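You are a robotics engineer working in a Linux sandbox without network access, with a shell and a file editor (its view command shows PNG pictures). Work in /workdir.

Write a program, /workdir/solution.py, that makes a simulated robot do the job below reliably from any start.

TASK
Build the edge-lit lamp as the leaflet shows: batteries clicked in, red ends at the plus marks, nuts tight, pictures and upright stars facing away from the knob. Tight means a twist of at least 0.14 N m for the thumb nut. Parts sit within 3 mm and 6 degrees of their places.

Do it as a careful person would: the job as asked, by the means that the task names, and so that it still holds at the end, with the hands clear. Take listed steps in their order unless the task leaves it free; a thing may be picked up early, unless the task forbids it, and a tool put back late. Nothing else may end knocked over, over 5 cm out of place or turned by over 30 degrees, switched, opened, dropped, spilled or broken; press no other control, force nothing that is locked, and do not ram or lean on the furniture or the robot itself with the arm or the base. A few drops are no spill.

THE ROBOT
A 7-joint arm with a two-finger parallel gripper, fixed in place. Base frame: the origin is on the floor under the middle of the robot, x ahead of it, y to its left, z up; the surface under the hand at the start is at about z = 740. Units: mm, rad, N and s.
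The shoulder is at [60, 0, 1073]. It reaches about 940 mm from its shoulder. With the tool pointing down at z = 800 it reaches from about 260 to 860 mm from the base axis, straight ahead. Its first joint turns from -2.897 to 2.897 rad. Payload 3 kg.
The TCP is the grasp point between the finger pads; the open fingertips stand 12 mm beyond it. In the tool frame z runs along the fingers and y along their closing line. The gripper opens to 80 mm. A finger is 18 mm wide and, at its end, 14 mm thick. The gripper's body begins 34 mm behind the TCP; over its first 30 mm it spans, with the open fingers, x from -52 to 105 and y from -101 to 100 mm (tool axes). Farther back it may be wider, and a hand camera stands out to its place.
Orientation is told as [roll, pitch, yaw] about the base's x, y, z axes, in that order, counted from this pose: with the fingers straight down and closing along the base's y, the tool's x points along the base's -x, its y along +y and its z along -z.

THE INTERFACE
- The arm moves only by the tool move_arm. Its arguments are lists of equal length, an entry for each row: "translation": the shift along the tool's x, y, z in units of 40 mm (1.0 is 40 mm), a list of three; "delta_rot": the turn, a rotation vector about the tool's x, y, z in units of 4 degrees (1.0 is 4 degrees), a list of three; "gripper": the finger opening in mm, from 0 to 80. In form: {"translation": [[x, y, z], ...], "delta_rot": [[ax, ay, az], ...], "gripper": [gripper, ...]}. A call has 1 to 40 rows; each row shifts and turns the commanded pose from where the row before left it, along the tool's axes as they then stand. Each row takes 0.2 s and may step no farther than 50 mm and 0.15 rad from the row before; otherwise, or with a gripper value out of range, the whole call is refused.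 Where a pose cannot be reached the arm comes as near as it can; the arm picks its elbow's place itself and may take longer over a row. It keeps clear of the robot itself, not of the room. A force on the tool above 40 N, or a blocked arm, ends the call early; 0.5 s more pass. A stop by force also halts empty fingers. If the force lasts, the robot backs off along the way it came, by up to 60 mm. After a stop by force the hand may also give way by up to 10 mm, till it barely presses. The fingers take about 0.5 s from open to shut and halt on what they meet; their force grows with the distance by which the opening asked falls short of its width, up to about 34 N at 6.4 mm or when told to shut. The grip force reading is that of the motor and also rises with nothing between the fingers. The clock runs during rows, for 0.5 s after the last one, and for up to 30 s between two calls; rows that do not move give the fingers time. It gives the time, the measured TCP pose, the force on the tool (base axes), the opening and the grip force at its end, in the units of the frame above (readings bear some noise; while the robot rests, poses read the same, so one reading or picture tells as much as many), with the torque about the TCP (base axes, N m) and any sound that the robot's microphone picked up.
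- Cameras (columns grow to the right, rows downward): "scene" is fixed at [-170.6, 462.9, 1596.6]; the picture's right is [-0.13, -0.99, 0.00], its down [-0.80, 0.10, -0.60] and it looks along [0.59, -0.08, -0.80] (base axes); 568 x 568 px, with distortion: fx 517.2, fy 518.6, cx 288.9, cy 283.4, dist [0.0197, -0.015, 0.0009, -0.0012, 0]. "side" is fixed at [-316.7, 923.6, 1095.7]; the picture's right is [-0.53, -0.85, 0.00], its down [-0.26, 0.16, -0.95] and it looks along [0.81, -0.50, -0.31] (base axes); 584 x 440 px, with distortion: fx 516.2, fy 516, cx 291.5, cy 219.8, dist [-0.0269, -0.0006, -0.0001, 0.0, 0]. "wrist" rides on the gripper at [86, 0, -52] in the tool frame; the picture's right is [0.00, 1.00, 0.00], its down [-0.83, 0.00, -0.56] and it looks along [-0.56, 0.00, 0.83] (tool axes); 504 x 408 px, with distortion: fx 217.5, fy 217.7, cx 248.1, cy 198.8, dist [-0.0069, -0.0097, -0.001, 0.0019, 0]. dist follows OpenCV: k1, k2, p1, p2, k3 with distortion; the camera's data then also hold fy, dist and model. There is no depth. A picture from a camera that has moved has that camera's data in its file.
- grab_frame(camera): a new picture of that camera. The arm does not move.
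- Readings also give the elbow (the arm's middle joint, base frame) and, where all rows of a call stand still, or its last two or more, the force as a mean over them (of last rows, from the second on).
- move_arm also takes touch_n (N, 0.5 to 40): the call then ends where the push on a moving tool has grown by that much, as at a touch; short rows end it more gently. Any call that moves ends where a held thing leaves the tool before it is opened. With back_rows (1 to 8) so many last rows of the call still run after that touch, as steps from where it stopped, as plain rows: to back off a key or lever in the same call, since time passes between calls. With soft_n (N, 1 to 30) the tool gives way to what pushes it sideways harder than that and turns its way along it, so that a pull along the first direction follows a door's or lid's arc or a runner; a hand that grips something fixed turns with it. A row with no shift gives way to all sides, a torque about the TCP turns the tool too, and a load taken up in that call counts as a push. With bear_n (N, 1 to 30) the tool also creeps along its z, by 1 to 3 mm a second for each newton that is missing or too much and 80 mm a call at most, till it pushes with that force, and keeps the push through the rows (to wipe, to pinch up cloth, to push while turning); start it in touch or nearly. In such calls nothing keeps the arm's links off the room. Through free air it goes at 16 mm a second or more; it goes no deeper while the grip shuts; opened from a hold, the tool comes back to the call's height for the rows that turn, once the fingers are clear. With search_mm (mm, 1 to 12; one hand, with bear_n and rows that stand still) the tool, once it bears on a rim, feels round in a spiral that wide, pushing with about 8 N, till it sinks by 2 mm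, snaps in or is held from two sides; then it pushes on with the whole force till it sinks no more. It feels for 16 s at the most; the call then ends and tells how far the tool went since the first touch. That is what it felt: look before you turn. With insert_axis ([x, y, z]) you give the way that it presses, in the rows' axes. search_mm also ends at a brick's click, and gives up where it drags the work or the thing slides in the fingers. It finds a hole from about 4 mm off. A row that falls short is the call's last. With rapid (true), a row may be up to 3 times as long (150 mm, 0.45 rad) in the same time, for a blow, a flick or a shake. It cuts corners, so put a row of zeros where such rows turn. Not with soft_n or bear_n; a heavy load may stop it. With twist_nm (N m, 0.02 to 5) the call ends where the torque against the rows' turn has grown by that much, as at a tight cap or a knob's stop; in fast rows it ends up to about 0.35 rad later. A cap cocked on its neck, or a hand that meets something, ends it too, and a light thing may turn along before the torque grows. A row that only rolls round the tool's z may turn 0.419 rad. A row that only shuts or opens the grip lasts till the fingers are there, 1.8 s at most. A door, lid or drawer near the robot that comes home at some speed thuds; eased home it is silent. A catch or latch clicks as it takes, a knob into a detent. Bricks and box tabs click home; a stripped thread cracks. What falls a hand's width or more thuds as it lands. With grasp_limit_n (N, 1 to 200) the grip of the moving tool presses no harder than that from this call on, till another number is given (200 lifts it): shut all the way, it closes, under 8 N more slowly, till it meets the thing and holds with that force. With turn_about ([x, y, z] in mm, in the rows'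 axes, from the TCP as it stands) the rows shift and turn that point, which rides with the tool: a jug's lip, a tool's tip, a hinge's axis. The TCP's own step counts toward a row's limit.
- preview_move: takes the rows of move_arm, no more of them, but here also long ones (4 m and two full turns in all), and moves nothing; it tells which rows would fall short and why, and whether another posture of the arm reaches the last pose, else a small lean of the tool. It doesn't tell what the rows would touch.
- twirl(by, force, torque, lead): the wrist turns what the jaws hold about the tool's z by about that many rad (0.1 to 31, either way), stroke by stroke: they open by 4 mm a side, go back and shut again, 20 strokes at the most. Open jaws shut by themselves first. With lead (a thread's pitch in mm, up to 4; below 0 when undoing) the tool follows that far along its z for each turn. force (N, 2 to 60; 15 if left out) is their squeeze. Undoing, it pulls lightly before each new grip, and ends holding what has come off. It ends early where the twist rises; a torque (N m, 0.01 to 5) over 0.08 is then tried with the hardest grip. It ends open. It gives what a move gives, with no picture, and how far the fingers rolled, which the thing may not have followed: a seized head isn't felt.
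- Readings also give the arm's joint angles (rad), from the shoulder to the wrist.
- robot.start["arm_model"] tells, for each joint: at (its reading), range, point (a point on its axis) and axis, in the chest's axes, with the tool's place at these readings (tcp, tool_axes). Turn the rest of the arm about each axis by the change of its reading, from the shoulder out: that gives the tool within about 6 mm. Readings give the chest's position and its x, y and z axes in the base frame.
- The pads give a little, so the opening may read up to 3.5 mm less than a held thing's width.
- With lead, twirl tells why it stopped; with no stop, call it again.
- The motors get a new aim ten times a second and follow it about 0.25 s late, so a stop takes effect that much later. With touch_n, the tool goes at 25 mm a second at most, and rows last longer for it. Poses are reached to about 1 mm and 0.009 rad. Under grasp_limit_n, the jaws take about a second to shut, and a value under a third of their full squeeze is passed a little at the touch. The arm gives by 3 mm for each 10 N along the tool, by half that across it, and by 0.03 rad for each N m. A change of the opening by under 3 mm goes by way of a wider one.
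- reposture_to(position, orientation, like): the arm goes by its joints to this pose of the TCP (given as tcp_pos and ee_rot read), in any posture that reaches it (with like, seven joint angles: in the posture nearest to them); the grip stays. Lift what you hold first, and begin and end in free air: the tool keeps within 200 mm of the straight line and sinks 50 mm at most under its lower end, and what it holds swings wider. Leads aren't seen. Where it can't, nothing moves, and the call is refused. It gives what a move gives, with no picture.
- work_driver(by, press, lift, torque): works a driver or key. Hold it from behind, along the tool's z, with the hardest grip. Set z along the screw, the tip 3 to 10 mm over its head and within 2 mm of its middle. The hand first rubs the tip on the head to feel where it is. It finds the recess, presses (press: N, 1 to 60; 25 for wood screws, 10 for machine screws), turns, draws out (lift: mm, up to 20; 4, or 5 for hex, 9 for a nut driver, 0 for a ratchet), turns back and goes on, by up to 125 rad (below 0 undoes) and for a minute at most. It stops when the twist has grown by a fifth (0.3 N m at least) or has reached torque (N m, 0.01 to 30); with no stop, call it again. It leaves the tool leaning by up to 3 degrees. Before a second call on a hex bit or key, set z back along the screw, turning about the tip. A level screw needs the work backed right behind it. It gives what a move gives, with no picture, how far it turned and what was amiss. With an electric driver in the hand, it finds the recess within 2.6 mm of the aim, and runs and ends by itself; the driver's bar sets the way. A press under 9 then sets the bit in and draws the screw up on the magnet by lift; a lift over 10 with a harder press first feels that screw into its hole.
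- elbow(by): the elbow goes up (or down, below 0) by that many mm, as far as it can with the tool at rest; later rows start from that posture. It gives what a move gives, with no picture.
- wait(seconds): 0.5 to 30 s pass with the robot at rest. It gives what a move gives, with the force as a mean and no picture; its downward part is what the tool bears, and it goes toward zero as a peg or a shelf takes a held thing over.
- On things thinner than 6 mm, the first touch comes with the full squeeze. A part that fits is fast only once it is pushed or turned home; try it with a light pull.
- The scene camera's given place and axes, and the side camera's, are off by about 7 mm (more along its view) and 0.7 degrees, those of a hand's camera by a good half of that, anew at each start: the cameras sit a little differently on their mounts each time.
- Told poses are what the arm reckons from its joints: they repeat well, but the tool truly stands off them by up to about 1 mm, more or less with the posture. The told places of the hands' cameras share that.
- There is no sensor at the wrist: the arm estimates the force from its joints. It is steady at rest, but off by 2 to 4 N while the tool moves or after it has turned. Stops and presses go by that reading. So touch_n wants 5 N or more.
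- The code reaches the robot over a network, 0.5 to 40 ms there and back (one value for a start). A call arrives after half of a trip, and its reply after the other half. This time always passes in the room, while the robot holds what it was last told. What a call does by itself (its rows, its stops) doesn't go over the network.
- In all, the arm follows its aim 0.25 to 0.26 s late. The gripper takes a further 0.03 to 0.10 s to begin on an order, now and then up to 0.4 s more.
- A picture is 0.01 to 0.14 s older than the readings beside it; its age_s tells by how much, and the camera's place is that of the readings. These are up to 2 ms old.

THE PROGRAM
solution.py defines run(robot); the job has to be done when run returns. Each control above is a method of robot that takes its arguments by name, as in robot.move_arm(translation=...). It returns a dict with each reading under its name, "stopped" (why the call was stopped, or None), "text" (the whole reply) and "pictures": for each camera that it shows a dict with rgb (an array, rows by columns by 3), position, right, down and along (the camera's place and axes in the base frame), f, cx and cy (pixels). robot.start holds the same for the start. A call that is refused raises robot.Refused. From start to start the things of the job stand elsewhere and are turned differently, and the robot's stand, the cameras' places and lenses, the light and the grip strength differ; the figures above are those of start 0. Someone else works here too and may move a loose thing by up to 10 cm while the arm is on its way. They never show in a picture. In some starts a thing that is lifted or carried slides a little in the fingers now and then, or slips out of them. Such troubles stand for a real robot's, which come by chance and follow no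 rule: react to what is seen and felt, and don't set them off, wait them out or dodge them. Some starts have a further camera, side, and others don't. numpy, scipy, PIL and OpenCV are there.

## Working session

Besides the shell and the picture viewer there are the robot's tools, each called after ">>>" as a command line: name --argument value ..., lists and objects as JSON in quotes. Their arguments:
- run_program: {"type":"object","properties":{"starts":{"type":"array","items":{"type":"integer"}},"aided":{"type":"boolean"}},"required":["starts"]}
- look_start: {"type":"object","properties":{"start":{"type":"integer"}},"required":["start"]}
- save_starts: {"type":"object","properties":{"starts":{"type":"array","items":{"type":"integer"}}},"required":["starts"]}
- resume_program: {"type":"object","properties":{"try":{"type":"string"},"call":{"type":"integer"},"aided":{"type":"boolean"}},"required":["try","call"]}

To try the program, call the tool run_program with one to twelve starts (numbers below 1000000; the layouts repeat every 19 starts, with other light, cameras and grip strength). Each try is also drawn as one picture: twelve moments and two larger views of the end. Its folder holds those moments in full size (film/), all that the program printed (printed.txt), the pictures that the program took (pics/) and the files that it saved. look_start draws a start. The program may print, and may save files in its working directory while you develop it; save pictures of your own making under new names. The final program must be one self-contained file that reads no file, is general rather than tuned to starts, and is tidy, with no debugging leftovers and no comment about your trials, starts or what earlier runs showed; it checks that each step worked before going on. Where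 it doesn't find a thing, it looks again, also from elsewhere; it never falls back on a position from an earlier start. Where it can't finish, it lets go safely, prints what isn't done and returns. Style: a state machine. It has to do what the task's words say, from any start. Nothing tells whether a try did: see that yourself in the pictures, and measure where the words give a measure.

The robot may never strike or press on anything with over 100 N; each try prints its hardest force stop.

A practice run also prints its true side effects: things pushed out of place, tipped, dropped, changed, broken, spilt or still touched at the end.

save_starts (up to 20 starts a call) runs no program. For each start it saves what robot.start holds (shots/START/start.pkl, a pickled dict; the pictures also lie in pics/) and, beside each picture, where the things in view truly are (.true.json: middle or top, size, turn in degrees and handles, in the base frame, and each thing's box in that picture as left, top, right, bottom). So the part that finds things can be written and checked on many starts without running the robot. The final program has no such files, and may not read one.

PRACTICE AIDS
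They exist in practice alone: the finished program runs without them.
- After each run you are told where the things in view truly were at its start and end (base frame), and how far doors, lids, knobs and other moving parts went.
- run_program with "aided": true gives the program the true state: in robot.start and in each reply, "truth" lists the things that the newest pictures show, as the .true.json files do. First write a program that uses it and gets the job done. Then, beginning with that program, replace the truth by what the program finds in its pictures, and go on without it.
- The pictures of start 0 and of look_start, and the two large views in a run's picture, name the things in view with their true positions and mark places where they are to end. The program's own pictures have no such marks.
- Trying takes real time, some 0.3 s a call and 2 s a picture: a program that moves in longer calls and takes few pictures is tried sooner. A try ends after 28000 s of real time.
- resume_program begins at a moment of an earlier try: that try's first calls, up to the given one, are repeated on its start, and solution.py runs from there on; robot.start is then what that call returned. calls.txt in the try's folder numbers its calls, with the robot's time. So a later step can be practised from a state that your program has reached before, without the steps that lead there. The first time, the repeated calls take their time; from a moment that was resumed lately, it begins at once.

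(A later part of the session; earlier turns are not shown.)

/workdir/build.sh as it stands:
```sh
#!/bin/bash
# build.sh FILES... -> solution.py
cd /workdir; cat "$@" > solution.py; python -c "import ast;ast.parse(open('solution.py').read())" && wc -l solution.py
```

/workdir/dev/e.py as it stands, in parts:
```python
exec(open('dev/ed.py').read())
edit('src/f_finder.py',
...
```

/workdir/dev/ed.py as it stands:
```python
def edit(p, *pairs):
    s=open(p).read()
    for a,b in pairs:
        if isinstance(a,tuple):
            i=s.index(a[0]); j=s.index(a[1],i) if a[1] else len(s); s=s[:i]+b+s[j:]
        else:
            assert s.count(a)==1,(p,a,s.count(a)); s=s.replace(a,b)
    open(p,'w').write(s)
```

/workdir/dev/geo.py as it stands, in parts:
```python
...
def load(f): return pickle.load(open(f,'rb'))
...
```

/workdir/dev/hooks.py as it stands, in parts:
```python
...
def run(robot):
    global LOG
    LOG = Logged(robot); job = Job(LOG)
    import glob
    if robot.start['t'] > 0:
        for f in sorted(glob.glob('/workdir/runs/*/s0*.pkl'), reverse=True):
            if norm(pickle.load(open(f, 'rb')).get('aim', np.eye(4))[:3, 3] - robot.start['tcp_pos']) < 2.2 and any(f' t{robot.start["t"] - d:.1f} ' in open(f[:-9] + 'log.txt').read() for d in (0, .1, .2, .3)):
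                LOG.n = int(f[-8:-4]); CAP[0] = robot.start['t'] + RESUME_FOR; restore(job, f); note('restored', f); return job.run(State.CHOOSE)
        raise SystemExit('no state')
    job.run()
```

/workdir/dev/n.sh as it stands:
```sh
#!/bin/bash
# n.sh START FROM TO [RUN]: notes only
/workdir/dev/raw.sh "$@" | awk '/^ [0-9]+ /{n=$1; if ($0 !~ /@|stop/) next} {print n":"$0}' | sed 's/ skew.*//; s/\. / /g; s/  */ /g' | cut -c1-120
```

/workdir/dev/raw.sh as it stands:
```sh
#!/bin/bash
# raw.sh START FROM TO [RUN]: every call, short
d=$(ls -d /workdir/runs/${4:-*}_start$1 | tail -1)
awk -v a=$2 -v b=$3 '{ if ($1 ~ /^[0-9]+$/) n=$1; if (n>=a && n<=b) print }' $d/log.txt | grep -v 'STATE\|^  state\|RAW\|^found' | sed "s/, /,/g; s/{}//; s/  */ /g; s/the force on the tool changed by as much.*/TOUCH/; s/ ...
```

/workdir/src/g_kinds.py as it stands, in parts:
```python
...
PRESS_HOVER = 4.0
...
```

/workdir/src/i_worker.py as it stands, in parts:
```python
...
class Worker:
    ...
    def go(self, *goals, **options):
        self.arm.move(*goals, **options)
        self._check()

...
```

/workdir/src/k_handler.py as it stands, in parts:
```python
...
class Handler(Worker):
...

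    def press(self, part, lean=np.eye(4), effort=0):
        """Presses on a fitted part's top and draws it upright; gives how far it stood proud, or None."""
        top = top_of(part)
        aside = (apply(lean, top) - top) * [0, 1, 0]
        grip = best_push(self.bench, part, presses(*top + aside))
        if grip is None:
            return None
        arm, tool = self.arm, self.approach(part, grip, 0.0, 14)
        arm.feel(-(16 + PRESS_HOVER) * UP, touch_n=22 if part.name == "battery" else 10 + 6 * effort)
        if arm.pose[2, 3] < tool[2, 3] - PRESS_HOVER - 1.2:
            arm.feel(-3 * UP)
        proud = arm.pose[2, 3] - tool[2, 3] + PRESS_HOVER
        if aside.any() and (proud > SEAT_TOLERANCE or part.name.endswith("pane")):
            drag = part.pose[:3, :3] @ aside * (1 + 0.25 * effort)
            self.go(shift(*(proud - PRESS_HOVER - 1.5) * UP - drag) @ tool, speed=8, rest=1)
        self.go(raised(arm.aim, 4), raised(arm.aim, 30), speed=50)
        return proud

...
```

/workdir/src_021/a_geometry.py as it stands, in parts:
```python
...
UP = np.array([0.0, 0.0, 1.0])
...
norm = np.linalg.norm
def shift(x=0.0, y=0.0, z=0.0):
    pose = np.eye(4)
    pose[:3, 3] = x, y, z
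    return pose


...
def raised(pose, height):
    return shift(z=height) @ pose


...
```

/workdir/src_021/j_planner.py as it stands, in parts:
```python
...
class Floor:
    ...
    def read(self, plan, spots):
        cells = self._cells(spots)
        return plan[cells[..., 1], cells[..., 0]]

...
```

```bash
cd /workdir; time python dev/ghost.py 2>&1 | cut -c1-170 | tail -45; ls runs/021_start65/s0*.pkl | tail -12; ls runs/021_start63/s0*.pkl | tail -12
```

```text
0: [FIT battery: finger=-1.6] park-battery(2.5) rack28[] pink pane(0.6 [ 21. 109.] -0.3) The lamp is built. 13s
1: park-battery(0.0) park-nut(0.2) park-battery(1.8) base[-20. -70. 300.] [FIT battery: finger=-1.6] star panel(3.9) pink pane(2.4 [-48.  60.] 0.8) The lamp is built. 18s
2: park-blue bar(0.0) base[-14. -52. 200.] [FIT battery: finger=-1.6] rack28[] battery(5.2) pink pane(0.6 [ 21. 109.] -0.3) The lamp is built. 14s
3: park-nut(0.1) base[ -106.    -3. -1300.] [FIT battery: finger=-1.6] pulldeck pulldeck pink pane(1.0 [ 21. 109.] 0.0) The lamp is built. 12s
4: [FIT battery: finger=-1.6] battery(3.7) pink pane(0.6 [ 21. 109.] -0.3) The lamp is built. 12s
5: park-nut(0.0) park-pink bar(0.0) base[-28. -14.   0.] [FIT battery: finger=-1.6] park-battery(3.7) park-nut(1.9) rack45[] pink pane(0.6 [ 21. 109.] -0.3) green pane(2.
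6: base[ -17.  -39. -100.] [FIT battery: finger=-1.6] star panel(3.9) park-nut(0.8) pink pane(3.1 [-48.  60.] 0.8) [FIT pink pane: palm=-0.0] green pane(2.7 [-50.  74.] 0
8: park-pink bar(0.3) base[-26. -30. 200.] [FIT battery: finger=-1.6] park-battery(6.8) [PICK battery: finger=-3.5] park-nut(1.5) pink pane(0.6 [ 21. 109.] -0.3) The lamp
7: park-nut(0.0) park-nut(0.0) park-nut(0.0) base[   56.    58. -1600.] park-pink bar(13.9) [FIT battery: finger=-1.6] park-battery(2.7) rack120[] battery(5.4) pink pane(
9: base[-36.  -5.   0.] [FIT battery: finger=-1.6] park-nut(1.9) pink pane(3.0 [-48.  60.] 0.8) [FIT pink pane: palm=-0.0] The lamp is built. 13s
10: park-nut(0.0) park-battery(0.0) park-pink bar(0.1) base[   5. -103.  400.] [FIT battery: finger=-1.6] battery(3.0) star panel(3.9) park-nut(1.4) pink pane(2.7 [-48.  
11: base[-35.  -9. 200.] [FIT battery: finger=-1.6] park-battery(4.9) pink pane(0.6 [ 21. 109.] -0.3) The lamp is built. 19s
12: base[ -33.  -39. -800.] [FIT battery: finger=-1.6] park-nut(1.4) rack65[] pink pane(0.6 [ 21. 109.] -0.3) The lamp is built. 16s
13: park-nut(0.1) park-nut(0.1) base[-27.  67. 200.] [FIT battery: finger=-1.6] battery(4.2) rack90[] pink pane(1.0 [ 21. 109.] 0.0) green pane(4.8 [-55.  77.] 0.6) The l
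14: park-nut(0.0) park-nut(0.0) park-nut(0.1) base[ -68.  -88. 1500.] [FIT battery: finger=-1.6] park-battery(5.0) pulldeck park-nut(1.5) rack65[] pink pane(1.0 [ 21. 109
15: park-nut(0.0) park-battery(0.0) park-nut(0.1) base[ -38. -101.    0.] [FIT battery: finger=-1.6] pulldeck rack45[] pink pane(0.6 [ 21. 109.] -0.3) The lamp is built. 
16: park-battery(1.0) base[-28. -28. 200.] [FIT battery: finger=-1.6] park-battery(2.1) pulldeck pink pane(1.8 [ 21. 109.] 0.0) The lamp is built. 14s
17: park-battery(0.0) park-nut(0.0) park-battery(1.0) base[  75.  -49. 1900.] [FIT battery: finger=-1.6] star panel(3.9) rack28[] pink pane(3.0 [-48.  60.] 0.8) [FIT pink
18: park-pink bar(0.0) park-nut(0.0) park-nut(0.0) park-nut(0.0) park-battery(0.0) park-blue bar(1.2) park-blue bar(0.0) base[ -49. -135.  200.] [FIT battery: finger=-1.6
runs/021_start65/s0292.pkl
runs/021_start65/s0312.pkl
runs/021_start65/s0339.pkl
runs/021_start65/s0349.pkl
runs/021_start65/s0369.pkl
runs/021_start65/s0382.pkl
runs/021_start65/s0405.pkl
runs/021_start65/s0428.pkl
runs/021_start65/s0472.pkl
runs/021_start65/s0518.pkl
runs/021_start65/s0563.pkl
runs/021_start65/s0610.pkl
runs/021_start63/s0492.pkl
runs/021_start63/s0498.pkl
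runs/021_start63/s0509.pkl
runs/021_start63/s0515.pkl
runs/021_start63/s0526.pkl
runs/021_start63/s0532.pkl
runs/021_start63/s0543.pkl
runs/021_start63/s0549.pkl
runs/021_start63/s0560.pkl
runs/021_start63/s0566.pkl
runs/021_start63/s0577.pkl
runs/021_start63/s0583.pkl
real	2m43.952s
user	5m6.465s
sys	0m6.851s
```

```bash
cd /workdir; dev/n.sh 65 380 475 021 | head -60; echo; ls runs/021_start63/s03*.pkl runs/021_start63/s04[0-2]*.pkl; dev/n.sh 63 350 420 021 | head -60
```

```text
382: found [(0,[325.0,436.0,740.0],0.0),(0,[351.0,472.0,740.0],-0.0),(0,[273.0,485.0,740.0],-0.0),(0,[218.0,636.0,740.0]
382:STEP 11 nut cost 0.0 grip [ 0 0 15.] [ 0 0 -1.] -0.9
385: seen nut [ 0.1 0.2 0 0 0 22.7] 1.0
385: posture 0 1.0 [ 0 0 -0 0 0 26.6]
393: seen deck [-0.5 -0 0.4 -0.2 -0.1 -1.7] 1.0
393: held [-0.5 0 0.1 -0.1 0.4 0 ] 1.0
394: entered [ 1 -0.3 1.3 1.9 4.4 1.4]
395: short -0.3
400: rolled 37.6
405: seen deck [-0.1 -0.9 0.4 0 -0.1 8 ] 1.0
405: SEATED nut [ -0.3 -0.2 0.2 0.5 -12.4 -0 ] 0.55
405:STEP 12 nut cost 0.0 grip [ 0 0 15.] [ 0 0 -1.] -1.0
408: seen nut [-0.1 0.1 -0.1 0.1 -0 38.6] 1.0
408: posture 0 1.0 [-0 0 -0 0 0 50.4]
416: seen deck [-0.3 0.5 0.3 0.1 -0.6 0.2] 0.93
416: held [-0.5 0 0.3 -0 1 0 ] 1.0
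417: entered [-0.1 -0.8 0.8 2 1 -4 ]
418: short 0.2
423: rolled 37.4
428: seen deck [ 1.4 -0.4 0.4 -0.2 -0.3 -2.3] 1.0
428: SEATED nut [ -0.4 -0.2 0.2 0.4 -10.4 0 ] 0.58
428: SEATED nut [ -0.3 0.2 0 -0.6 -12.2 -0 ] 0.55
428:STEP 13 nut cost 0.0 grip [ 0 0 15.] [ 0 0 -1.] -1.0
431: seen nut [ 0.5 -0 0.7 -0.1 0 -113.9] 1.0
431: posture 0 1.0 [ -0.4 0 0.4 0 0 -31 ]
439: seen deck [-0.2 0.3 0.4 -0.6 -0.4 -1.5] 1.0
439: held [-0.2 0 0.1 -0.1 0.6 0 ] 0.82
439: slid [-1.4 0 0.2 -0.1 87.5 0 ] 1.0
441: seen deck [ 0 -0.2 0.4 -0.1 -0.3 -0.3] 1.0
441: held [ 0.3 -0 -0.2 0 -1 0 ] 0.93
442: entered [-0.2 0.4 -3.2 -2 -4.5 1 ]
443: 443 m 2 {8.0} [504.1,416.0,814.0] [-0.002,-0.091,-0.646] F[-0.5,-0.5,1.7] g19.9/34.7 @ 2:TOUCH
443: short 4.3
444: 444 m 4 {8.0} [504.2,416.0,814.0] [-0.002,-0.091,-0.646] F[0.1,-0.5,1.2] g19.9/35.0 @ 4:TOUCH
444: short 4.3
444:SETBACK the nut did not go in
448: seen deck [ 0.2 -0.1 0.4 -0.2 -0 1.7] 1.0
451: seen deck [-0.2 0.1 0.4 -0.7 -0.5 -1.1] 1.0
451: held [ 0 0 -0.1 -0 -0.4 0 ] 0.92
452: entered [-0.1 0.2 -3.3 -4.4 2.1 -3.4]
453: 453 m 2 {8.0} [503.9,415.8,814.0] [0.0,-0.084,-0.641] F[-1.3,-0.3,1.9] g19.7/34.9 @ 2:TOUCH
453: short 4.4
454: 454 m 4 {8.0} [504.1,415.9,814.0] [0.0,-0.084,-0.641] F[-0.7,-0.9,1.3] g19.7/34.7 @ 4:TOUCH
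454: short 4.4
454:SETBACK the nut did not go in
458: seen deck [ 0.1 -0.3 0.4 0.1 -0.3 1.1] 1.0
461: seen deck [-0 0.2 0.4 -0.5 -0.4 -1.3] 1.0
461: held [ 0.1 0 -0.1 -0 -0.5 -0 ] 0.86
462: entered [-0.1 0.4 -3.5 -3 -3.4 1.3]
463: short 4.4
464: short 4.4
464:SETBACK the nut did not go in
470: 470 m 7 {6} [217.8,636.3,756.8] [0.003,-0.085,0.0] F[0.3,0.2,-0.2] g19.7/35.5 @ 7:TOUCH
472:STEP 13 nut cost 0.0 grip [ 0 0 15.] [ 0 0 -1.] -1.0

runs/021_start63/s0300.pkl
runs/021_start63/s0315.pkl
runs/021_start63/s0338.pkl
runs/021_start63/s0361.pkl
runs/021_start63/s0371.pkl
runs/021_start63/s0396.pkl
runs/021_start63/s0407.pkl
runs/021_start63/s0413.pkl
runs/021_start63/s0424.pkl
350: entered [0.7 0.2 0.8 2.8 5 0.9]
351: short 0.2
356: rolled 37.7
361: seen deck [ 3.7 -4.1 0.3 0.5 -0.1 8.6] 0.99
361: SEATED nut [ -0.2 -0.2 0.5 0.5 -10.1 0 ] 0.56
361: SEATED nut [-0 -0 -1.4 0.1 -0.8 0 ] 0.35
361: SEATED nut [-0.2 -0.3 -0.5 0.7 -7.9 -0 ] 0.48
371:STEP 14 nut cost 0.0 grip [ 0 0 15.] [ 0 0 -1.] -1.0
374: seen nut [-1.1 0.1 0.2 -0.1 -0 60.5] 1.0
374: posture 0 1.0 [-0.1 0 0.2 0 0 58.7]
382: seen deck [-0.2 -0.2 -0 0.1 -0.1 -0.3] 0.94
382: held [ 0.1 0 0.1 -0 0.3 0 ] 0.5
382: slid [ -3.3 0 3.1 -0 -15.1 -0 ] 0.85
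384: seen deck [-0.2 0 0 0.1 -0 0.7] 0.94
384: held [-0.2 0 0.2 -0.1 0.7 -0 ] 0.77
384: slid [-0.7 0 0.8 -0.1 -7.3 -0 ] 0.77
385: entered [ 0.4 -0 -0.1 -2.2 -2.4 5.1]
386: 386 m 2 {8.0} [56.9,627.9,813.8] [0.002,0.012,0.286] F[0.3,-0.4,0.3] g19.8/41.9 @ 2:TOUCH
386: short 0.4
391:SETBACK the nut did not get tight
396: seen deck [ 0.1 0.2 0.2 0.5 -0.1 -0 ] 1.0
399: seen deck [ 0.3 -0.3 0.2 0.1 -0.1 -0.4] 0.95
402:SETBACK the nut was not gripped
407: seen deck [-0.1 0.2 0 0.7 -0.1 1.4] 1.0
410: seen deck [-0.1 -0.7 0.1 0.8 0.1 -0.1] 0.99
413: PROUD nut -1.8962114133331625
416: seen deck [ 0.2 0.2 0 0 -0 0.4] 0.94
419:SETBACK the nut was not gripped
```

```bash
cd /workdir; sed -i 's/^RESUME_FOR = .*/RESUME_FOR = 600/' dev/hooks.py; ./build.sh src/[a-z]_*.py dev/hooks.py
```

```text
2372 solution.py
```

>>> resume_program --try "021_start65" --call 428

```text
start 65: the program crashed; ended at 1635 s after 178 calls; force stops 1, the hardest at 40 N; side effects: none; picture: runs/022_start65/film.png
truly, at the start (base frame, mm): lamp base middle [528.0, 546.0, 769.0], turned -49.0 degrees; green light bar middle [222.0, 622.0, 749.0], turned -20.0 degrees; pink light bar middle [388.0, 627.0, 749.0], turned -137.0 degrees; blue light bar middle [155.0, 529.0, 749.0], turned -56.0 degrees; short panel middle [549.0, 209.0, 763.0], turned -48.0 degrees; short panel middle [581.0, 239.0, 763.0], turned -48.0 degrees; long panel middle [614.0, 268.0, 763.0], turned -48.0 degrees; star panel middle [646.0, 298.0, 763.0], turned -48.0 degrees; green pane middle [679.0, 328.0, 786.0], turned -48.0 degrees; pink pane middle [711.0, 357.0, 805.0], turned -48.0 degrees; blue pane middle [744.0, 387.0, 822.0], turned -48.0 degrees; slotted deck middle [324.0,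 782.0, 773.0], turned -53.0 degrees; battery middle [365.0, 345.0, 747.0], turned -168.0 degrees; battery middle [437.0, 292.0, 752.0], turned 144.0 degrees; battery middle [392.0, 402.0, 747.0], turned 124.0 degrees; thumb nut middle [351.0, 472.0, 747.0], turned -116.0 degrees
truly, at the end (base frame, mm): lamp base middle [468.0, 537.0, 769.0], turned -36.0 degrees; green light bar middle [445.0, 505.0, 760.0], turned -36.0 degrees; pink light bar middle [461.0, 528.0, 760.0], turned 144.0 degrees; blue light bar middle [478.0, 550.0, 760.0], turned 144.0 degrees; short panel middle [386.0, 598.0, 768.0], turned 54.0 degrees; short panel middle [551.0, 477.0, 768.0], turned 54.0 degrees; long panel middle [514.0, 599.0, 768.0], turned -36.0 degrees; star panel middle [423.0, 475.0, 768.0], turned -36.0 degrees; green pane middle [679.0, 328.0, 786.0], turned -48.0 degrees; pink pane middle [461.0, 524.0, 822.0], turned -36.0 degrees; blue pane middle [480.0, 552.0, 839.0], turned -36.0 degrees; slotted deck middle [469.0, 537.0, 798.0], turned -36.0 degrees; battery middle [450.0, 610.0, 762.0], turned -36.0 degrees; battery middle [542.0, 543.0, 762.0], turned -36.0 degrees; battery middle [496.0, 576.0, 762.0], turned -36.0 degrees; thumb nut middle [339.0, 535.0, 797.0], turned -177.0 degrees
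PICK: the nut is not where it was
PICK: the nut is not where it was
dev time cap
```

```bash
cd /workdir; dev/n.sh 65 428 700 022 | head -90
```

```text
431: seen nut [ 0.7 -0.2 0.4 0.1 0 -54.4] 1.0
431: posture 2 1.0 [ -0.3 -0 0.4 0 0 -26.3]
431:SETBACK the nut is not where it was
433: right 2 [48,72,48] True
433:STEP 13 nut PARK cost 0.2 grip [ 0 -4 16.] [ 0 0.47 -0.88] -0.0
436: seen nut [-1.2 -1 -0.4 -0.1 -0 28.3] 0.83
436: posture 2 0.83 [ 0 0.3 -0.2 0 0 41 ]
452: found [(0,[351.0,472.0,740.0],-0.0),(1,[144.0,663.0,740.0],-2.4)]
452: right 1 [72,72,48] True
452:STEP 13 nut PARK cost 0.5 grip [ 0 -6 16.] [-0 0.7 -0.71] -0.0
455: seen nut [ -0.1 -0.6 -0 -0.3 0 -25.4] 0.66
455: posture 1 0.78 [ 0 0.6 -0.1 0 0 -3128.8]
455:SETBACK the nut is not where it was
457: right 1 [72,72,48] True
457:STEP 13 nut PARK cost 0.2 grip [ 0 -6 16.] [-0 0.7 -0.71] -0.0
461: seen nut [-0.1 -0.4 0 -0.2 0 -7.2] 0.78
461: posture 1 0.76 [ 0 -0 0 0 0 1.4]
471: 471 m 7 {6} [144.4,662.8,757.6] [-0.001,-0.49,-1.567] F[-0.6,-0.5,0.5] g19.7/34.9 @ 7:TOUCH
477: found [(0,[351.0,472.0,740.0],-0.0),(0,[145.0,658.0,740.0],0.0)]
477:STEP 13 nut cost 0.0 grip [ 0 0 15.] [ 0 0 -1.] -1.0
480: seen nut [-0.7 -0.3 -0.1 0.2 -0 40.1] 0.97
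480: posture 0 0.97 [ 0.1 -0 -0.1 0 0 40.8]
489: seen deck [-0.1 0.1 0.3 -0.2 -0.6 -1.4] 1.0
489: held [-0.5 0 0.2 -0.1 0.1 0 ] 1.0
489: centre [-0.38 0.02 14.77] [-0.38 0.02 0.77]
490: entered [ 0.1 -0.4 0.9 -0.1 0.1 -0.6]
491: short 0.1
500: rolled 37.7
505: seen deck [ 0.8 -1.7 0.5 0.2 -0.1 -3.6] 0.99
505: SEATED nut [ -0.3 -0.2 0.2 0.5 -13.4 -0 ] 0.55
505: SEATED nut [-0.2 0.2 -0 -0.5 -9.1 -0 ] 0.55
505: SEATED nut [-0.1 -0.1 -2.2 0.1 -2.9 -0 ] 0.6
505:STEP 14 nut cost 0.6 grip [ 0 0 15.] [ 0 0 -1.] -0.5
508: seen nut [-0.1 0.2 0 0 0.1 24.4] 1.0
508: posture 0 1.0 [ 0 -0.1 0.1 0 0 20.8]
517: seen deck [-0 -0.2 0.4 0.3 -0.1 -0.4] 0.93
517: held [-0.6 0.1 -0 -0.1 -0.2 -0 ] 0.93
517: centre [-0.99 0.07 15.16] [-0.99 0.06 1.16]
518: entered [ 0.1 -0.2 0.1 -0.1 -5.2 0.6]
519: 519 m 2 {8.0} [338.9,536.5,809.4] [0.0,-0.005,0.398] F[0.2,-0.9,0.4] g20.1/35.0 @ 2:TOUCH
519: short 0.0
528: rolled 38.0
533: seen deck [ 0.9 -0.9 0.3 0 -0.2 12.7] 1.0
533: SEATED nut [ -0.3 -0.2 0.2 0.5 -12.4 -0 ] 0.55
533: SEATED nut [ -0.3 0.2 -0.2 -0.6 -11.4 -0 ] 0.53
533: SEATED nut [-0.1 0 -2.1 -0.3 -3.2 -0 ] 0.65
533: SEATED nut [-0 -0.1 0.1 0.1 -0.3 0 ] 0.42
533:STEP 15 blue pane cost 0.0 grip [ 0 0 142.] [ 0 0 -1.] -1.0
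536: seen rack [-0.4 0.2 -0.1 1 -0.2 -1.1] 0.94
545: seen deck [-0.3 0.2 0.2 0.1 -0.2 -0.9] 0.98
547: level 0.1
550: seen deck [ 0.1 -0.1 0.4 0.2 -0.8 -0.2] 0.98
550: held [-0.1 0.2 -0.2 -0.1 -7.1 -0.2] 0.97
552: entered [-0.2 -0.1 0.9 -2.2 4.9 2.8]
553: 553 m 15 {8.0} [478.7,549.5,904.7] [0.0,0.007,-0.641] F[-0.5,0.7,1.6] g3.7/35.1 @ 15:TOUCH
553: short 0.5
559: seen deck [ 0.3 0 0.5 0.1 -0.1 0.8] 1.0
559: SEATED nut [ -0.3 0.3 0 -0.6 -12 -0 ] 0.61
559: SEATED nut [-0.1 -0 -2 -0.1 -2.7 -0 ] 0.6
559: SEATED nut [-0 -0.2 0.2 0.3 -0.5 0 ] 0.42
559: SEATED blue pane [-0.6 0.2 0.2 22.6 -0.1 -3.9] 1.0
559:STEP 16 pink pane cost 0.6 grip [ 21 0 109.] [-0.3 0 -0.96] -1.0
562: seen rack [ 0.1 -0 -0.1 0.4 1.1 1 ] 0.98
571: seen deck [-0.4 -0.2 0.3 0.8 -0.5 -0.4] 0.95
573: level 0.1
576: seen deck [ 0.1 0.1 0.4 0.7 -0.5 -0.2] 0.94
576: held [-1.4 0.2 0.1 -0.3 -1.4 1.5] 0.86
578: entered [ 0.2 -0.1 1.4 3.9 3.2 -0.1]
579: short -4.1
585: seen deck [ 0.2 0 0.5 0 -0.1 1 ] 0.99
585: SEATED nut [-0.2 0.2 -0.1 -0.5 -9.1 -0 ] 0.6
585: SEATED nut [-0.1 -0.1 -1.9 0.1 -2.5 -0 ] 0.55
585: SEATED nut [-0.1 -0.1 0.4 -0.1 -0.2 0 ] 0.48
585: SEATED blue pane [ -0.4 -0.6 0.5 -67 -1.5 -0.5] 1.0
585: SEATED pink pane [ 0.3 1.9 -2.1 69.3 11.7 -0.1] 0.97
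588: seen deck [-0.1 -0 0.4 0.2 -0.1 -0.4] 1.0
592: STRAIGHT blue pane 0.40070894235395826
595: seen deck [ 0.3 0.1 0.3 0 -0.1 -0.3] 0.99
595: SEATED nut [ -0.3 0.2 -0.1 -0.7 -13.7 -0 ] 0.61
595: SEATED nut [-0.1 -0 -2.3 -0 -3 -0 ] 0.58
595: SEATED nut [-0 -0.1 0.2 0.2 -0.6 0 ] 0.42
595: SEATED blue pane [ -0.1 -0.5 0.3 -59 -2.1 1.5] 1.0
595: SEATED pink pane [ 0.7 2.1 -0.8 77.4 -0.2 -0.1] 1.0
598: seen deck [-0.3 -0.2 0.4 0.1 -0.3 0.3] 1.0
602: STRAIGHT blue pane 0.3007089423539355
605: seen deck [ 0.4 -0 0.3 0 -0.1 -0 ] 0.99
605: SEATED nut [ -0.3 0.2 -0 -0.6 -10.1 -0 ] 0.66
605: SEATED nut [-0.1 -0 -2.1 -0 -2.9 -0 ] 0.63
605: SEATED nut [-0 -0.1 0.3 0 -0.6 0 ] 0.42
605: SEATED blue pane [ -0.2 -0.5 0.2 -49.3 -1.3 -0.8] 1.0
```

```bash
cd /workdir; dev/raw.sh 65 571 606 022 | grep -v 'SEATED nut'; grep -h 'STRAIGHT\|SEATED.*pane' runs/021_*/log.txt | grep -v STATE | cut -c1-80 | head -5
```

```text
 571 picture
 seen deck [-0.4 -0.2 0.3 0.8 -0.5 -0.4] 0.95
 572 m 1 [471.8,503.9,907.5] [0.056,0.298,-0.622] F[0.5,-0.3,1.0] g3.6/34.4 
 573 m 9 {14} [472.2,504.4,898.3] [0.059,0.302,-0.619] F[-1.6,-1.0,10.2] g3.6/35.2 
 level 0.1
 574 m 1 [472.1,503.5,898.3] [0.059,0.3,-0.62] F[0.1,0.1,1.9] g3.6/35.6 
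 575 m 3 [475.7,509.0,907.4] [0.056,0.298,-0.621] F[0.2,-1.5,-1.2] g3.6/34.7 
 576 picture
 seen deck [ 0.1 0.1 0.4 0.7 -0.5 -0.2] 0.94
 held [-1.4 0.2 0.1 -0.3 -1.4 1.5] 0.86
 577 m 40 [472.3,513.1,896.8] [0.054,0.269,-0.602] F[0.3,-0.6,-1.8] g3.6/35.1 
 578 m 18 [473.7,510.3,894.0] [0.054,0.304,-0.618] F[0.1,0.5,0.4] g3.6/35.1 
 entered [ 0.2 -0.1 1.4 3.9 3.2 -0.1]
 579 m 8 {8.0} [475.0,510.0,880.4] [0.055,0.303,-0.616] F[-0.8,0.1,-0.7] g3.6/35.2 
 short -4.1
 580 m 2 GRIP [474.6,509.5,880.3] [0.055,0.303,-0.616] F[-1.8,-0.7,-0.7] g11.6/0.1 
 581 m 3 [474.0,508.8,910.2] [0.055,0.303,-0.616] F[-1.5,-0.5,-2.3] g11.6/0.0 
 582 m 2 [473.8,508.5,968.8] [0.055,0.303,-0.616] F[-1.2,-0.4,-2.0] g11.6/0.0 
 583 repo 0 [475.6,545.4,978.2] [0.0,0.101,0.921] F[-1.5,1.9,2.1] g11.6/0.1 
 584 m 2 [475.6,545.4,978.6] [0.0,0.099,0.92] F[-1.7,2.0,2.1] g11.6/0.1 
 585 picture
 seen deck [ 0.2 0. 0.5 0. -0.1 1. ] 0.99
 SEATED blue pane [ -0.4 -0.6 0.5 -67. -1.5 -0.5] 1.0
 SEATED pink pane [ 0.3 1.9 -2.1 69.3 11.7 -0.1] 0.97
 586 repo 0 [468.1,566.5,975.1] [0.004,0.002,0.937] F[-1.7,2.4,-1.1] g11.6/0.1 
 587 m 2 [468.1,566.4,975.2] [0.004,0.0,0.937] F[-1.4,2.4,-0.8] g11.6/0.1 
 588 picture
 seen deck [-0.1 -0. 0.4 0.2 -0.1 -0.4] 1.0
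 589 m 5 [468.0,566.4,944.2] [0.004,0.002,0.937] F[-1.8,2.1,-0.3] g0.0/26.6 
 590 m 12 {10} [468.1,567.2,926.6] [0.002,-0.002,0.937] F[-1.2,0.6,5.1] g0.0/27.2 
 591 m 8 [462.5,559.0,926.7] [0.002,-0.002,0.937] F[-1.1,0.9,2.4] g0.0/27.5 
 592 m 4 [462.2,558.5,954.8] [0.004,0.0,0.937] F[-0.4,0.2,-0.5] g0.0/27.2 
 STRAIGHT blue pane 0.40070894235395826
 593 repo 0 [476.2,545.3,977.7] [0.005,0.099,0.92] F[0.6,0.0,0.0] g0.0/26.9 
 594 m 2 [476.4,545.5,978.5] [0.003,0.099,0.92] F[0.7,-0.1,0.1] g0.0/27.0 
 595 picture
 seen deck [ 0.3 0.1 0.3 0. -0.1 -0.3] 0.99
 SEATED blue pane [ -0.1 -0.5 0.3 -59. -2.1 1.5] 1.0
 SEATED pink pane [ 0.7 2.1 -0.8 77.4 -0.2 -0.1] 1.0
 596 repo 0 [468.6,565.9,975.5] [0.002,0.004,0.934] F[0.6,-0.5,0.4] g0.0/27.3 
 597 m 2 [468.4,565.8,975.3] [0.002,0.004,0.934] F[0.8,-1.0,0.4] g0.0/26.6 
 598 picture
 seen deck [-0.3 -0.2 0.4 0.1 -0.3 0.3] 1.0
 599 m 5 [467.5,565.0,944.7] [0.002,0.004,0.934] F[0.3,-0.4,-0.1] g0.0/27.4 
 600 m 12 {16} [467.9,565.7,926.5] [0.002,0.0,0.934] F[0.2,1.1,5.5] g0.0/26.6 
 601 m 8 [461.8,557.4,926.8] [0.0,-0.002,0.934] F[0.8,0.6,3.2] g0.0/27.0 
 602 m 4 [461.3,556.7,954.7] [0.002,0.0,0.934] F[-1.2,0.0,0.6] g0.0/27.3 
 STRAIGHT blue pane 0.3007089423539355
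 603 repo 0 [476.2,545.5,978.0] [-0.002,0.101,0.916] F[0.1,-0.7,0.6] g0.0/27.2 
 604 m 2 [476.2,545.7,978.1] [-0.002,0.101,0.916] F[-0.2,-0.8,0.7] g0.0/27.0 
 605 picture
 seen deck [ 0.4 -0. 0.3 0. -0.1 -0. ] 0.99
 SEATED blue pane [ -0.2 -0.5 0.2 -49.3 -1.3 -0.8] 1.0
 SEATED pink pane [ 0.3 1.7 -2.9 66.9 11.5 -0.7] 0.98
 SEATED long panel [ 0.1  0.5 -0.8 -4.5 -0.6  0.1] 0.97
 SEATED left panel [ 0.2  0.4 -1.  -3.4  0.8  1.2] 0.87
 SEATED right panel [-0.2  0.5 -0.9 -4.1 -0.8 -1.1] 0.95
 SEATED star panel [ -0.   -0.7  -0.7   6.2 -12.3  -0.8] 0.79
 SEATED blue pane [ -0.8   0.5  -0.6 -28.3  -7.8  -1.3] 1.0
```

```bash
cd /workdir; for d in runs/021_* runs/020_*; do echo "$d: $(grep -h 'STRAIGHT .*pane\|SEATED.*pane\|STEP 1[567]' $d/log.txt | grep -v STATE | sed 's/STEP \(1.\).*/|\1/; s/ SEATED \(.\)[a-z]* pane \[ *\([-0-9.]*\) *\([-0-9.]*\) *\([-0-9.]*\) *\([-0-9]*\).*/\1\5(\3)/; s/ STRAIGHT \(.\).*/S\1/' | tr '\n' ' ')"; done
```

```text
runs/021_start59:  SEATED long panel [ 0.1  0.5 -0.8 -4.5 -0.6  0.1] 0.97  SEATED left panel [ 0.2  0.4 -1.  -3.4  0.8  1.2] 0.87  SEATED right panel [-0.2  0.5 -0.9 -4.1 -0.8 -1.1] 0.95  SEATED star panel [ -0.   -0.7  -0.7   6.2 -12.3  -0.8] 0.79 |15 b-28(0.5) Sb b2(0.4) |16 b-35(0.2) p26(0.) Sb b-41(-0.2) p33(0.2) Sb b20(0.5) p31(0.2) |17 b20(0.4) p32(0.3) g-3(-0.9) 
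runs/021_start61:  SEATED long panel [  0.   -0.3  -1.6   2.7 -14.2  -0.7] 0.98  SEATED left panel [-0.1  0.1 -0.6 -1.4 10.3 -0.7] 0.94  SEATED right panel [ 0.1 -0.2  0.2  3.3 -1.7  0.2] 0.97  SEATED star panel [ -0.1  -0.2   0.    6.4 -12.3   1. ] 0.9 |15 b27(0.3) |16 b-71(-1.6) p52(0.9) Sb b-58(-0.9) p45(0.4) Sp b-60(-1.4) p-4(-0.2) Sb b-33(0.7) p-4(-0.2) Sb b20(0.1) p-5(-0.2) |17 b-28(-0.5) p-0(-0.) g-2(-0.6) |16 |16 |16 |16 |16 |16 |16 |16 |16 |16 |16 |16 |16 
runs/021_start62:  SEATED long panel [-0.2  0.3  0.3 -1.5 -1.9  0.6] 0.99  SEATED left panel [ 0.6 -0.1 -0.5  0.7 10.   2.7] 1.0  SEATED right panel [ 0.6 -0.  -0.2  2.2 -3.5 -3.4] 0.97  SEATED star panel [ 0.1  0.2 -1.4 -2.2 -3.2  2.5] 0.73 |15 b0(0.7) |16 b-0(0.5) p50(1.1) |17 b1(0.6) p51(1.1) g34(0.8) 
runs/021_start63:  SEATED long panel [-0.   0.5 -0.4 -6.  -0.2 -1.1] 0.99  SEATED left panel [ 0.1  0.2 -1.1 -1.5  2.6  0.4] 0.97  SEATED right panel [ 0.1 -0.2 -1.5  1.4 -2.4 -0.8] 1.0  SEATED star panel [-0.2 -0.3 -0.6  2.5 -3.6 -0.5] 0.61 
runs/021_start64:  SEATED long panel [-0.  -0.2 -0.7  2.   2.2  0.6] 0.97  SEATED left panel [-0.1  0.3 -1.7 -2.6 -5.   0.1] 0.98  SEATED right panel [ 0.  -0.2  0.1  4.   5.2 -0.9] 0.99  SEATED star panel [-0.   0.5 -5.2 -4.6 15.   1. ] 0.45 |15 b-0(0.4) |16 b-38(0.1) p38(-0.2) Sb b-3(-0.4) p39(-0.2) Sp b2(0.1) p-3(-0.2) |17 b-0(-0.2) p-12(-0.8) g17(-0.7) 
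runs/021_start65:  SEATED long panel [ 0.   0.2  0.4 -0.   0.7  0.2] 0.98  SEATED left panel [ 0.1  0.1 -1.1 -8.5  9.7  1.8] 1.0  SEATED right panel [-0.2 -0.3 -0.3  3.1 -5.  -1.5] 0.97  SEATED star panel [ -0.    0.6  -1.1   9.  -11.6  -0.2] 0.94 
runs/021_start66:  SEATED long panel [ 0.   0.3 -0.1 -4.   1.8  0.4] 1.0  SEATED left panel [ 0.6  0.3 -0.3 -6.4  9.2  4.9] 0.98  SEATED right panel [ 0.2 -0.2 -1.   2.1  2.3 -2.3] 0.98  SEATED star panel [ 0.1  0.7 -1.  14.1 -8.5  0.9] 0.88 |15 b-22(0.6) Sb b-32(0.6) Sb b17(0.3) |16 b-66(-0.4) p61(1.7) Sb b30(0.2) p72(2.) Sb b-17(0.6) p71(1.9) Sp b-23(0.2) p1(0.9) |17 b-17(0.6) p0(0.9) g15(1.2) 
runs/021_start67:  SEATED long panel [-0.   0.2 -0.2 -2.1 -9.4  0.1] 1.0  SEATED left panel [-0.   0.2 -0.  -2.5 -5.1  1. ] 0.96  SEATED right panel [ 0.1 -0.2 -0.5  1.6  4.  -1.3] 0.98  SEATED star panel [-0.3 -0.  -0.9  6.2  7.6  1.5] 0.84 
runs/021_start68:  SEATED long panel [-0.2  0.3  0.  -5.7 -4.6 -1.2] 0.98  SEATED left panel [-0.   0.2 -1.1 -1.9 -2.1  0.6] 0.99  SEATED right panel [ 0.  -0.4 -1.3  3.2  9.8 -0.7] 1.0  SEATED star panel [ 0.1 -0.1 -0.8  0.6 -8.2 -0.4] 0.65 |15 b34(0.7) |16 b-77(-0.9) p40(0.3) Sb b-1(0.4) p49(0.6) Sp b-2(0.3) p47(1.) |17 b-0(0.3) p-77(-1.1) g22(-0.7) Sp b0(0.3) p-31(0.4) g35(0.2) Sp b-0(0.3) p-25(0.4) g20(-0.8) 
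runs/021_start76:  SEATED long panel [ 0.   0.3 -0.3 -3.7 -9.2 -0.6] 0.99  SEATED left panel [ 0.   0.2 -0.3 -3.7 -9.8  0.4] 0.97  SEATED right panel [ 0.1 -0.1  0.2  3.6 -5.  -0.7] 0.96  SEATED star panel [ 0.  -0.8  0.   7.2  4.9  0.5] 0.65 |15 b23(0.3) |16 b-63(-0.2) p55(0.8) Sb b-47(-0.1) p55(0.8) Sb b-34(0.5) p56(0.9) Sb b22(0.3) p51(0.4) Sp b23(0.4) p16(1.4) |17 b25(0.4) p-69(-1.1) g0(-0.3) Sp b19(-0.1) p11(0.7) g-4(-0.6) 
runs/021_start77:  SEATED long panel [ 0.1  0.2 -0.7 -4.  11.   0. ] 0.99  SEATED left panel [-0.   0.2 -0.4 -0.4 -3.2  0.9] 0.96  SEATED right panel [-0.  -0.1 -1.   1.1 -2.1 -0.8] 0.97  SEATED star panel [-0.4  0.6 -1.1  9.9  0.9  2.1] 0.93 |15 b1(0.) |16 b-75(-1.2) p53(1.1) Sb b-52(-0.6) p62(1.5) Sb b-3(-0.3) p54(0.9) Sp b-4(-0.3) p14(1.4) |17 b-3(-0.3) p2(0.9) g2(0.) 
runs/021_start89:  SEATED long panel [ 0.1  0.4 -1.9  6.1 -4.1  0.9] 0.94  SEATED left panel [-0.2 -0.  -0.8  0.4  0.5 -0.8] 0.96  SEATED right panel [-0.2 -0.2  0.4  2.4 -7.7  1.8] 0.98  SEATED star panel [ 0.  -0.2 -0.   5.   9.3 -0.2] 0.85 |15 |15 b12(-0.8) |16 b-43(-1.) p33(0.5) Sb b-43(-1.1) p34(0.4) Sb b-46(-1.4) p18(-0.3) Sb b-3(-0.8) p33(0.3) |17 b101(1.6) p34(0.5) g67(0.9) Sb b27(-0.5) p10(-0.3) g40(-0.) 
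runs/020_start45: 
runs/020_start49: 
runs/020_start52:  SEATED long panel [ 0.1 -0.5 -1.5  4.  -3.7  0.8] 0.99  SEATED left panel [ 0.1  0.2 -2.4 -2.1 -0.8  0.2] 1.0  SEATED right panel [ 0.1 -0.2 -0.6  4.4 13.4  0.1] 0.99  SEATED star panel [-0.1  0.5 -2.9 -4.6 32.5  2.1] 0.41 |15 b0(0.4) |16 b0(0.3) p62(0.7) Sp b-5(-0.2) p-8(-0.7) |17 b-0(0.2) p-13(-1.) g10(1.3) 
runs/020_start53:  SEATED long panel [-0.1  0.3 -0.4 -3.8  9.5  0.1] 0.97  SEATED left panel [-0.1  0.3 -1.1 -2.6 -9.1  0.7] 0.97  SEATED right panel [ 0.3 -0.2 -0.7  4.2 12.5 -0.9] 0.94  SEATED star panel [ 0.2  0.  -2.3  5.4 17.8  0.7] 0.81 |15 b-0(0.4) |16 b4(0.7) p46(0.2) Sp b2(0.7) p3(0.8) |17 b1(0.4) p-63(-0.9) g30(-0.6) Sp b6(1.1) p-6(-0.3) g60(1.2) 
runs/020_start54:  SEATED long panel [-0.1  0.2 -0.2 -3.2  4.4  0.2] 0.98  SEATED left panel [ 0.2  0.3 -0.5 -3.4  8.7  2.7] 0.81  SEATED right panel [ 0.3 -0.1 -1.   1.   8.4 -2. ] 0.98  SEATED star panel [ 0.3  0.2 -1.4  7.5  9.   6.1] 0.86 |15 b-8(-0.5) |16 b-17(-0.) p79(2.1) Sp b-18(-0.1) p-4(0.) |17 b-17(0.1) p-0(0.9) g14(1.3) 
runs/020_start55:  SEATED long panel [-0.1  0.2 -0.1 -2.2  0.8  0.7] 0.99  SEATED left panel [-0.1  0.3 -0.4 -3.9 -2.6  1.3] 0.96  SEATED right panel [ 0.2 -0.1 -0.3  2.6  3.7 -1.6] 0.97  SEATED star panel [-0.2  0.6 -1.5  8.2  2.7  0.6] 0.92 |15 |15 |15 |15 b0(0.4) |16 b-86(-1.7) p63(1.7) Sb b-2(-0.1) p63(1.6) Sp b-7(-0.7) p-6(0.6) |17 b-0(-0.1) p4(1.1) g37(0.7) 
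runs/020_start56:  SEATED long panel [-0.   0.3 -0.8 -2.3  6.5 -0.5] 0.98  SEATED left panel [ 0.1  0.2 -0.9 -1.9 -2.9  0.7] 0.65  SEATED right panel [  0.1   0.1  -0.8   0.  -31.   -1. ] 0.95  SEATED left panel [ 0.   0.2 -0.9 -1.8 -4.8  0.5] 0.67  SEATED star panel [-0.1 -0.7 -1.4  6.1  7.6  0.7] 0.81 |15 b44(1.) Sb b3(0.6) |16 b4(0.8) p50(0.4) Sp b2(0.7) p4(0.9) |17 b1(0.3) p-5(0.5) g-14(-1.4) 
runs/020_start57:  SEATED long panel [-0.2  0.4  0.1 -2.7 -4.4 -1. ] 0.98  SEATED left panel [-0.1  0.1 -0.5 -4.  -3.9  0. ] 0.97  SEATED right panel [ 0.1  0.2 -0.1 -1.5  8.4 -0.3] 0.96  SEATED star panel [ -0.1  -0.   -1.2   0.3 -10.4  -0.8] 0.56 |15 |15 |15 |15 |15 |15 |15 |15 |15 |15 |15 
runs/020_start58: 
runs/020_start60:  SEATED long panel [ 0.  -0.2 -0.7  1.4 -2.4  0.1] 1.0  SEATED left panel [ 0.3  0.3 -1.9 -2.6  0.5  3. ] 1.0  SEATED right panel [ 0.6 -0.1  0.1  2.7 -0.5 -3.1] 0.98  SEATED star panel [ 0.2  0.2 -1.3 19.9 -9.8  0.4] 0.84 |15 b-24(0.2) Sb b-0(-0.1) |16 b-43(-0.5) p75(2.) Sb b-48(-1.) p77(2.1) Sb b-44(-0.6) p75(2.) Sb b-48(-0.9) p75(2.) Sp b-43(-0.5) p12(0.9) |17 b-43(-0.5) p5(0.6) g19(0.6) 
runs/020_start69: 
runs/020_start70:  SEATED long panel [ 0.1  0.1 -1.5  7.1 -9.1  3.2] 0.89  SEATED left panel [ 0.1  0.2 -1.1 -1.8  2.7 -0.7] 0.96  SEATED right panel [-0.  -0.2 -0.   2.1 -5.   0.7] 0.97  SEATED star panel [-0.  -0.1  0.3  5.3  6.8 -0.1] 0.86 |15 b-5(0.3) |15 |15 |15 |15 |15 |15 |15 |15 |15 |15 |15 
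```

```bash
cd /workdir; cat > /tmp/e1.py <<'EOF'
exec(open('dev/ed.py').read())
edit('src/k_handler.py', ('''    def press(self, part, lean=np.eye(4), effort=0):''', '''    def press(self, part, lean=np.eye(4), effort=0):'''),
 ('''            self.go(shift(*(proud - PRESS_HOVER - 1.5) * UP - drag) @ tool, speed=8, rest=1)
''', '''            bearing = raised(tool, proud - PRESS_HOVER - (4.0 if part.name.endswith("pane") else 1.5))
            self.go(bearing, shift(*-drag) @ bearing, speed=8, rest=1)
'''))
EOF
python /tmp/e1.py; sed -i 's/^RESUME_FOR = .*/RESUME_FOR = 150/' dev/hooks.py; ./build.sh src/[a-z]_*.py dev/hooks.py
```

```text
2373 solution.py
```

>>> resume_program --try "022_start65" --call 585

```text
start 65: the program crashed; ended at 1609 s after 0 calls; force stops 0; side effects: none; picture: runs/023_start65/film.png
truly, at the start (base frame, mm): lamp base middle [528.0, 546.0, 769.0], turned -49.0 degrees; green light bar middle [222.0, 622.0, 749.0], turned -20.0 degrees; pink light bar middle [388.0, 627.0, 749.0], turned -137.0 degrees; blue light bar middle [155.0, 529.0, 749.0], turned -56.0 degrees; short panel middle [549.0, 209.0, 763.0], turned -48.0 degrees; short panel middle [581.0, 239.0, 763.0], turned -48.0 degrees; long panel middle [614.0, 268.0, 763.0], turned -48.0 degrees; star panel middle [646.0, 298.0, 763.0], turned -48.0 degrees; green pane middle [679.0, 328.0, 786.0], turned -48.0 degrees; pink pane middle [711.0, 357.0, 805.0], turned -48.0 degrees; blue pane middle [744.0, 387.0, 822.0], turned -48.0 degrees; slotted deck middle [324.0, 782.0, 773.0], turned -53.0 degrees; battery middle [365.0, 345.0, 747.0], turned -168.0 degrees; battery middle [437.0, 292.0, 752.0], turned 144.0 degrees; battery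 middle [392.0, 402.0, 747.0], turned 124.0 degrees; thumb nut middle [351.0, 472.0, 747.0], turned -116.0 degrees
truly, at the end (base frame, mm): lamp base middle [470.0, 537.0, 769.0], turned -36.0 degrees; green light bar middle [446.0, 506.0, 760.0], turned -36.0 degrees; pink light bar middle [463.0, 528.0, 760.0], turned 144.0 degrees; short panel middle [387.0, 598.0, 768.0], turned 54.0 degrees; short panel middle [552.0, 477.0, 768.0], turned 54.0 degrees; star panel middle [425.0, 475.0, 768.0], turned -36.0 degrees; green pane middle [679.0, 328.0, 786.0], turned -48.0 degrees; pink pane middle [461.0, 525.0, 822.0], turned -36.0 degrees; blue pane middle [480.0, 550.0, 839.0], turned -36.0 degrees; slotted deck middle [470.0, 537.0, 798.0], turned -36.0 degrees; thumb nut middle [341.0, 535.0, 797.0], turned -176.0 degrees; thumb nut middle [599.0, 540.0, 797.0], turned -15.0 degrees; thumb nut middle [507.0, 414.0, 797.0], turned 75.0 degrees; thumb nut middle [432.0, 661.0, 797.0], turned -51.0 degrees; leaflet middle [661.0, 762.0, 873.0], turned -43.0 degrees; battery rest middle [437.0, 294.0, 744.0], turned -36.0 degrees
no state
```

```bash
cd /workdir; ls runs/022_start65/s0*; grep -n '^  58[3-6] ' runs/022_start65/log.txt | cut -c1-90; tail -3 runs/022_start65/calls.txt; grep -n '^ *58[3-6]' runs/022_start65/calls.txt | cut -c1-100; ls runs/023_start65; tail -2 runs/023_start65/calls.txt
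```

```text
runs/022_start65/s0428.pkl
runs/022_start65/s0433.pkl
runs/022_start65/s0452.pkl
runs/022_start65/s0457.pkl
runs/022_start65/s0477.pkl
runs/022_start65/s0505.pkl
runs/022_start65/s0533.pkl
runs/022_start65/s0559.pkl
runs/022_start65/s0585.pkl
runs/022_start65/s0595.pkl
runs/022_start65/s0605.pkl
274:  583 t1606.5 repo 0 {} [475.6, 545.4, 978.2] [0.0, 0.101, 0.921] F[-1.5, 1.9, 2.1] T[
275:  584 t1607.5 move 2 {} [475.6, 545.4, 978.6] [0.0, 0.099, 0.92] F[-1.7, 2.0, 2.1] T[-
276:  585 picture
286:  586 t1609.4 repo 0 {} [468.1, 566.5, 975.1] [0.004, 0.002, 0.937] F[-1.7, 2.4, -1.1]
604 1633.4 s move_arm
605 1633.4 s grab_frame
606 1635.3 s reposture_to
583:583 1606.5 s reposture_to
584:584 1607.5 s move_arm
585:585 1607.5 s grab_frame
586:586 1609.4 s reposture_to
calls.txt
film
film.png
log.txt
pics
printed.txt
solution.py
584 1609.3 s move_arm
585 1609.3 s grab_frame
```

```bash
cd /workdir; cat > /tmp/e1.py <<'EOF'
exec(open('dev/ed.py').read())
edit('dev/hooks.py', ('''            if norm(pickle.load(open(f, 'rb')).get('aim', np.eye(4))[:3, 3] - robot.start['tcp_pos']) < 2.2 and any(f' t{robot.start["t"] - d:.1f} ' in open(f[:-9] + 'log.txt').read() for d in (0, .1, .2, .3)):''',
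'''            if FORCED in f if FORCED else norm(pickle.load(open(f, 'rb')).get('aim', np.eye(4))[:3, 3] - robot.start['tcp_pos']) < 2.2 and any(f' t{robot.start["t"] - d:.1f} ' in open(f[:-9] + 'log.txt').read() for d in (0, .1, .2, .3)):'''),
('RESUME_FOR = 150', "RESUME_FOR = 150\nFORCED = '022_start65/s0585'"))
EOF
python /tmp/e1.py; ./build.sh src/[a-z]_*.py dev/hooks.py
```

```text
2374 solution.py
```

>>> resume_program --try "022_start65" --call 585

```text
start 65: the program ran to its end; ended at 1727 s after 79 calls; force stops 0; side effects: none; picture: runs/024_start65/film.png
truly, at the start (base frame, mm): lamp base middle [528.0, 546.0, 769.0], turned -49.0 degrees; green light bar middle [222.0, 622.0, 749.0], turned -20.0 degrees; pink light bar middle [388.0, 627.0, 749.0], turned -137.0 degrees; blue light bar middle [155.0, 529.0, 749.0], turned -56.0 degrees; short panel middle [549.0, 209.0, 763.0], turned -48.0 degrees; short panel middle [581.0, 239.0, 763.0], turned -48.0 degrees; long panel middle [614.0, 268.0, 763.0], turned -48.0 degrees; star panel middle [646.0, 298.0, 763.0], turned -48.0 degrees; green pane middle [679.0, 328.0, 786.0], turned -48.0 degrees; pink pane middle [711.0, 357.0, 805.0], turned -48.0 degrees; blue pane middle [744.0, 387.0, 822.0], turned -48.0 degrees; slotted deck middle [324.0, 782.0, 773.0], turned -53.0 degrees; battery middle [365.0, 345.0, 747.0], turned -168.0 degrees; battery middle [437.0, 292.0, 752.0], turned 144.0 degrees; battery middle [392.0, 402.0, 747.0], turned 124.0 degrees; thumb nut middle [351.0, 472.0, 747.0], turned -116.0 degrees
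truly, at the end (base frame, mm): lamp base middle [470.0, 537.0, 769.0], turned -36.0 degrees; short panel middle [387.0, 598.0, 768.0], turned 54.0 degrees; star panel middle [425.0, 475.0, 768.0], turned -36.0 degrees; green pane middle [446.0, 503.0, 803.0], turned -36.0 degrees; pink pane middle [463.0, 528.0, 822.0], turned -36.0 degrees; blue pane middle [479.0, 548.0, 839.0], turned -36.0 degrees; slotted deck middle [470.0, 537.0, 798.0], turned -36.0 degrees; thumb nut middle [341.0, 535.0, 797.0], turned -176.0 degrees; thumb nut middle [599.0, 540.0, 797.0], turned -15.0 degrees; thumb nut middle [507.0, 414.0, 797.0], turned 75.0 degrees; thumb nut middle [432.0, 661.0, 797.0], turned -51.0 degrees; battery rest middle [437.0, 294.0, 744.0], turned -36.0 degrees; slotted holder middle [646.0, 298.0, 757.0], turned -48.0 degrees
The lamp is built.
```

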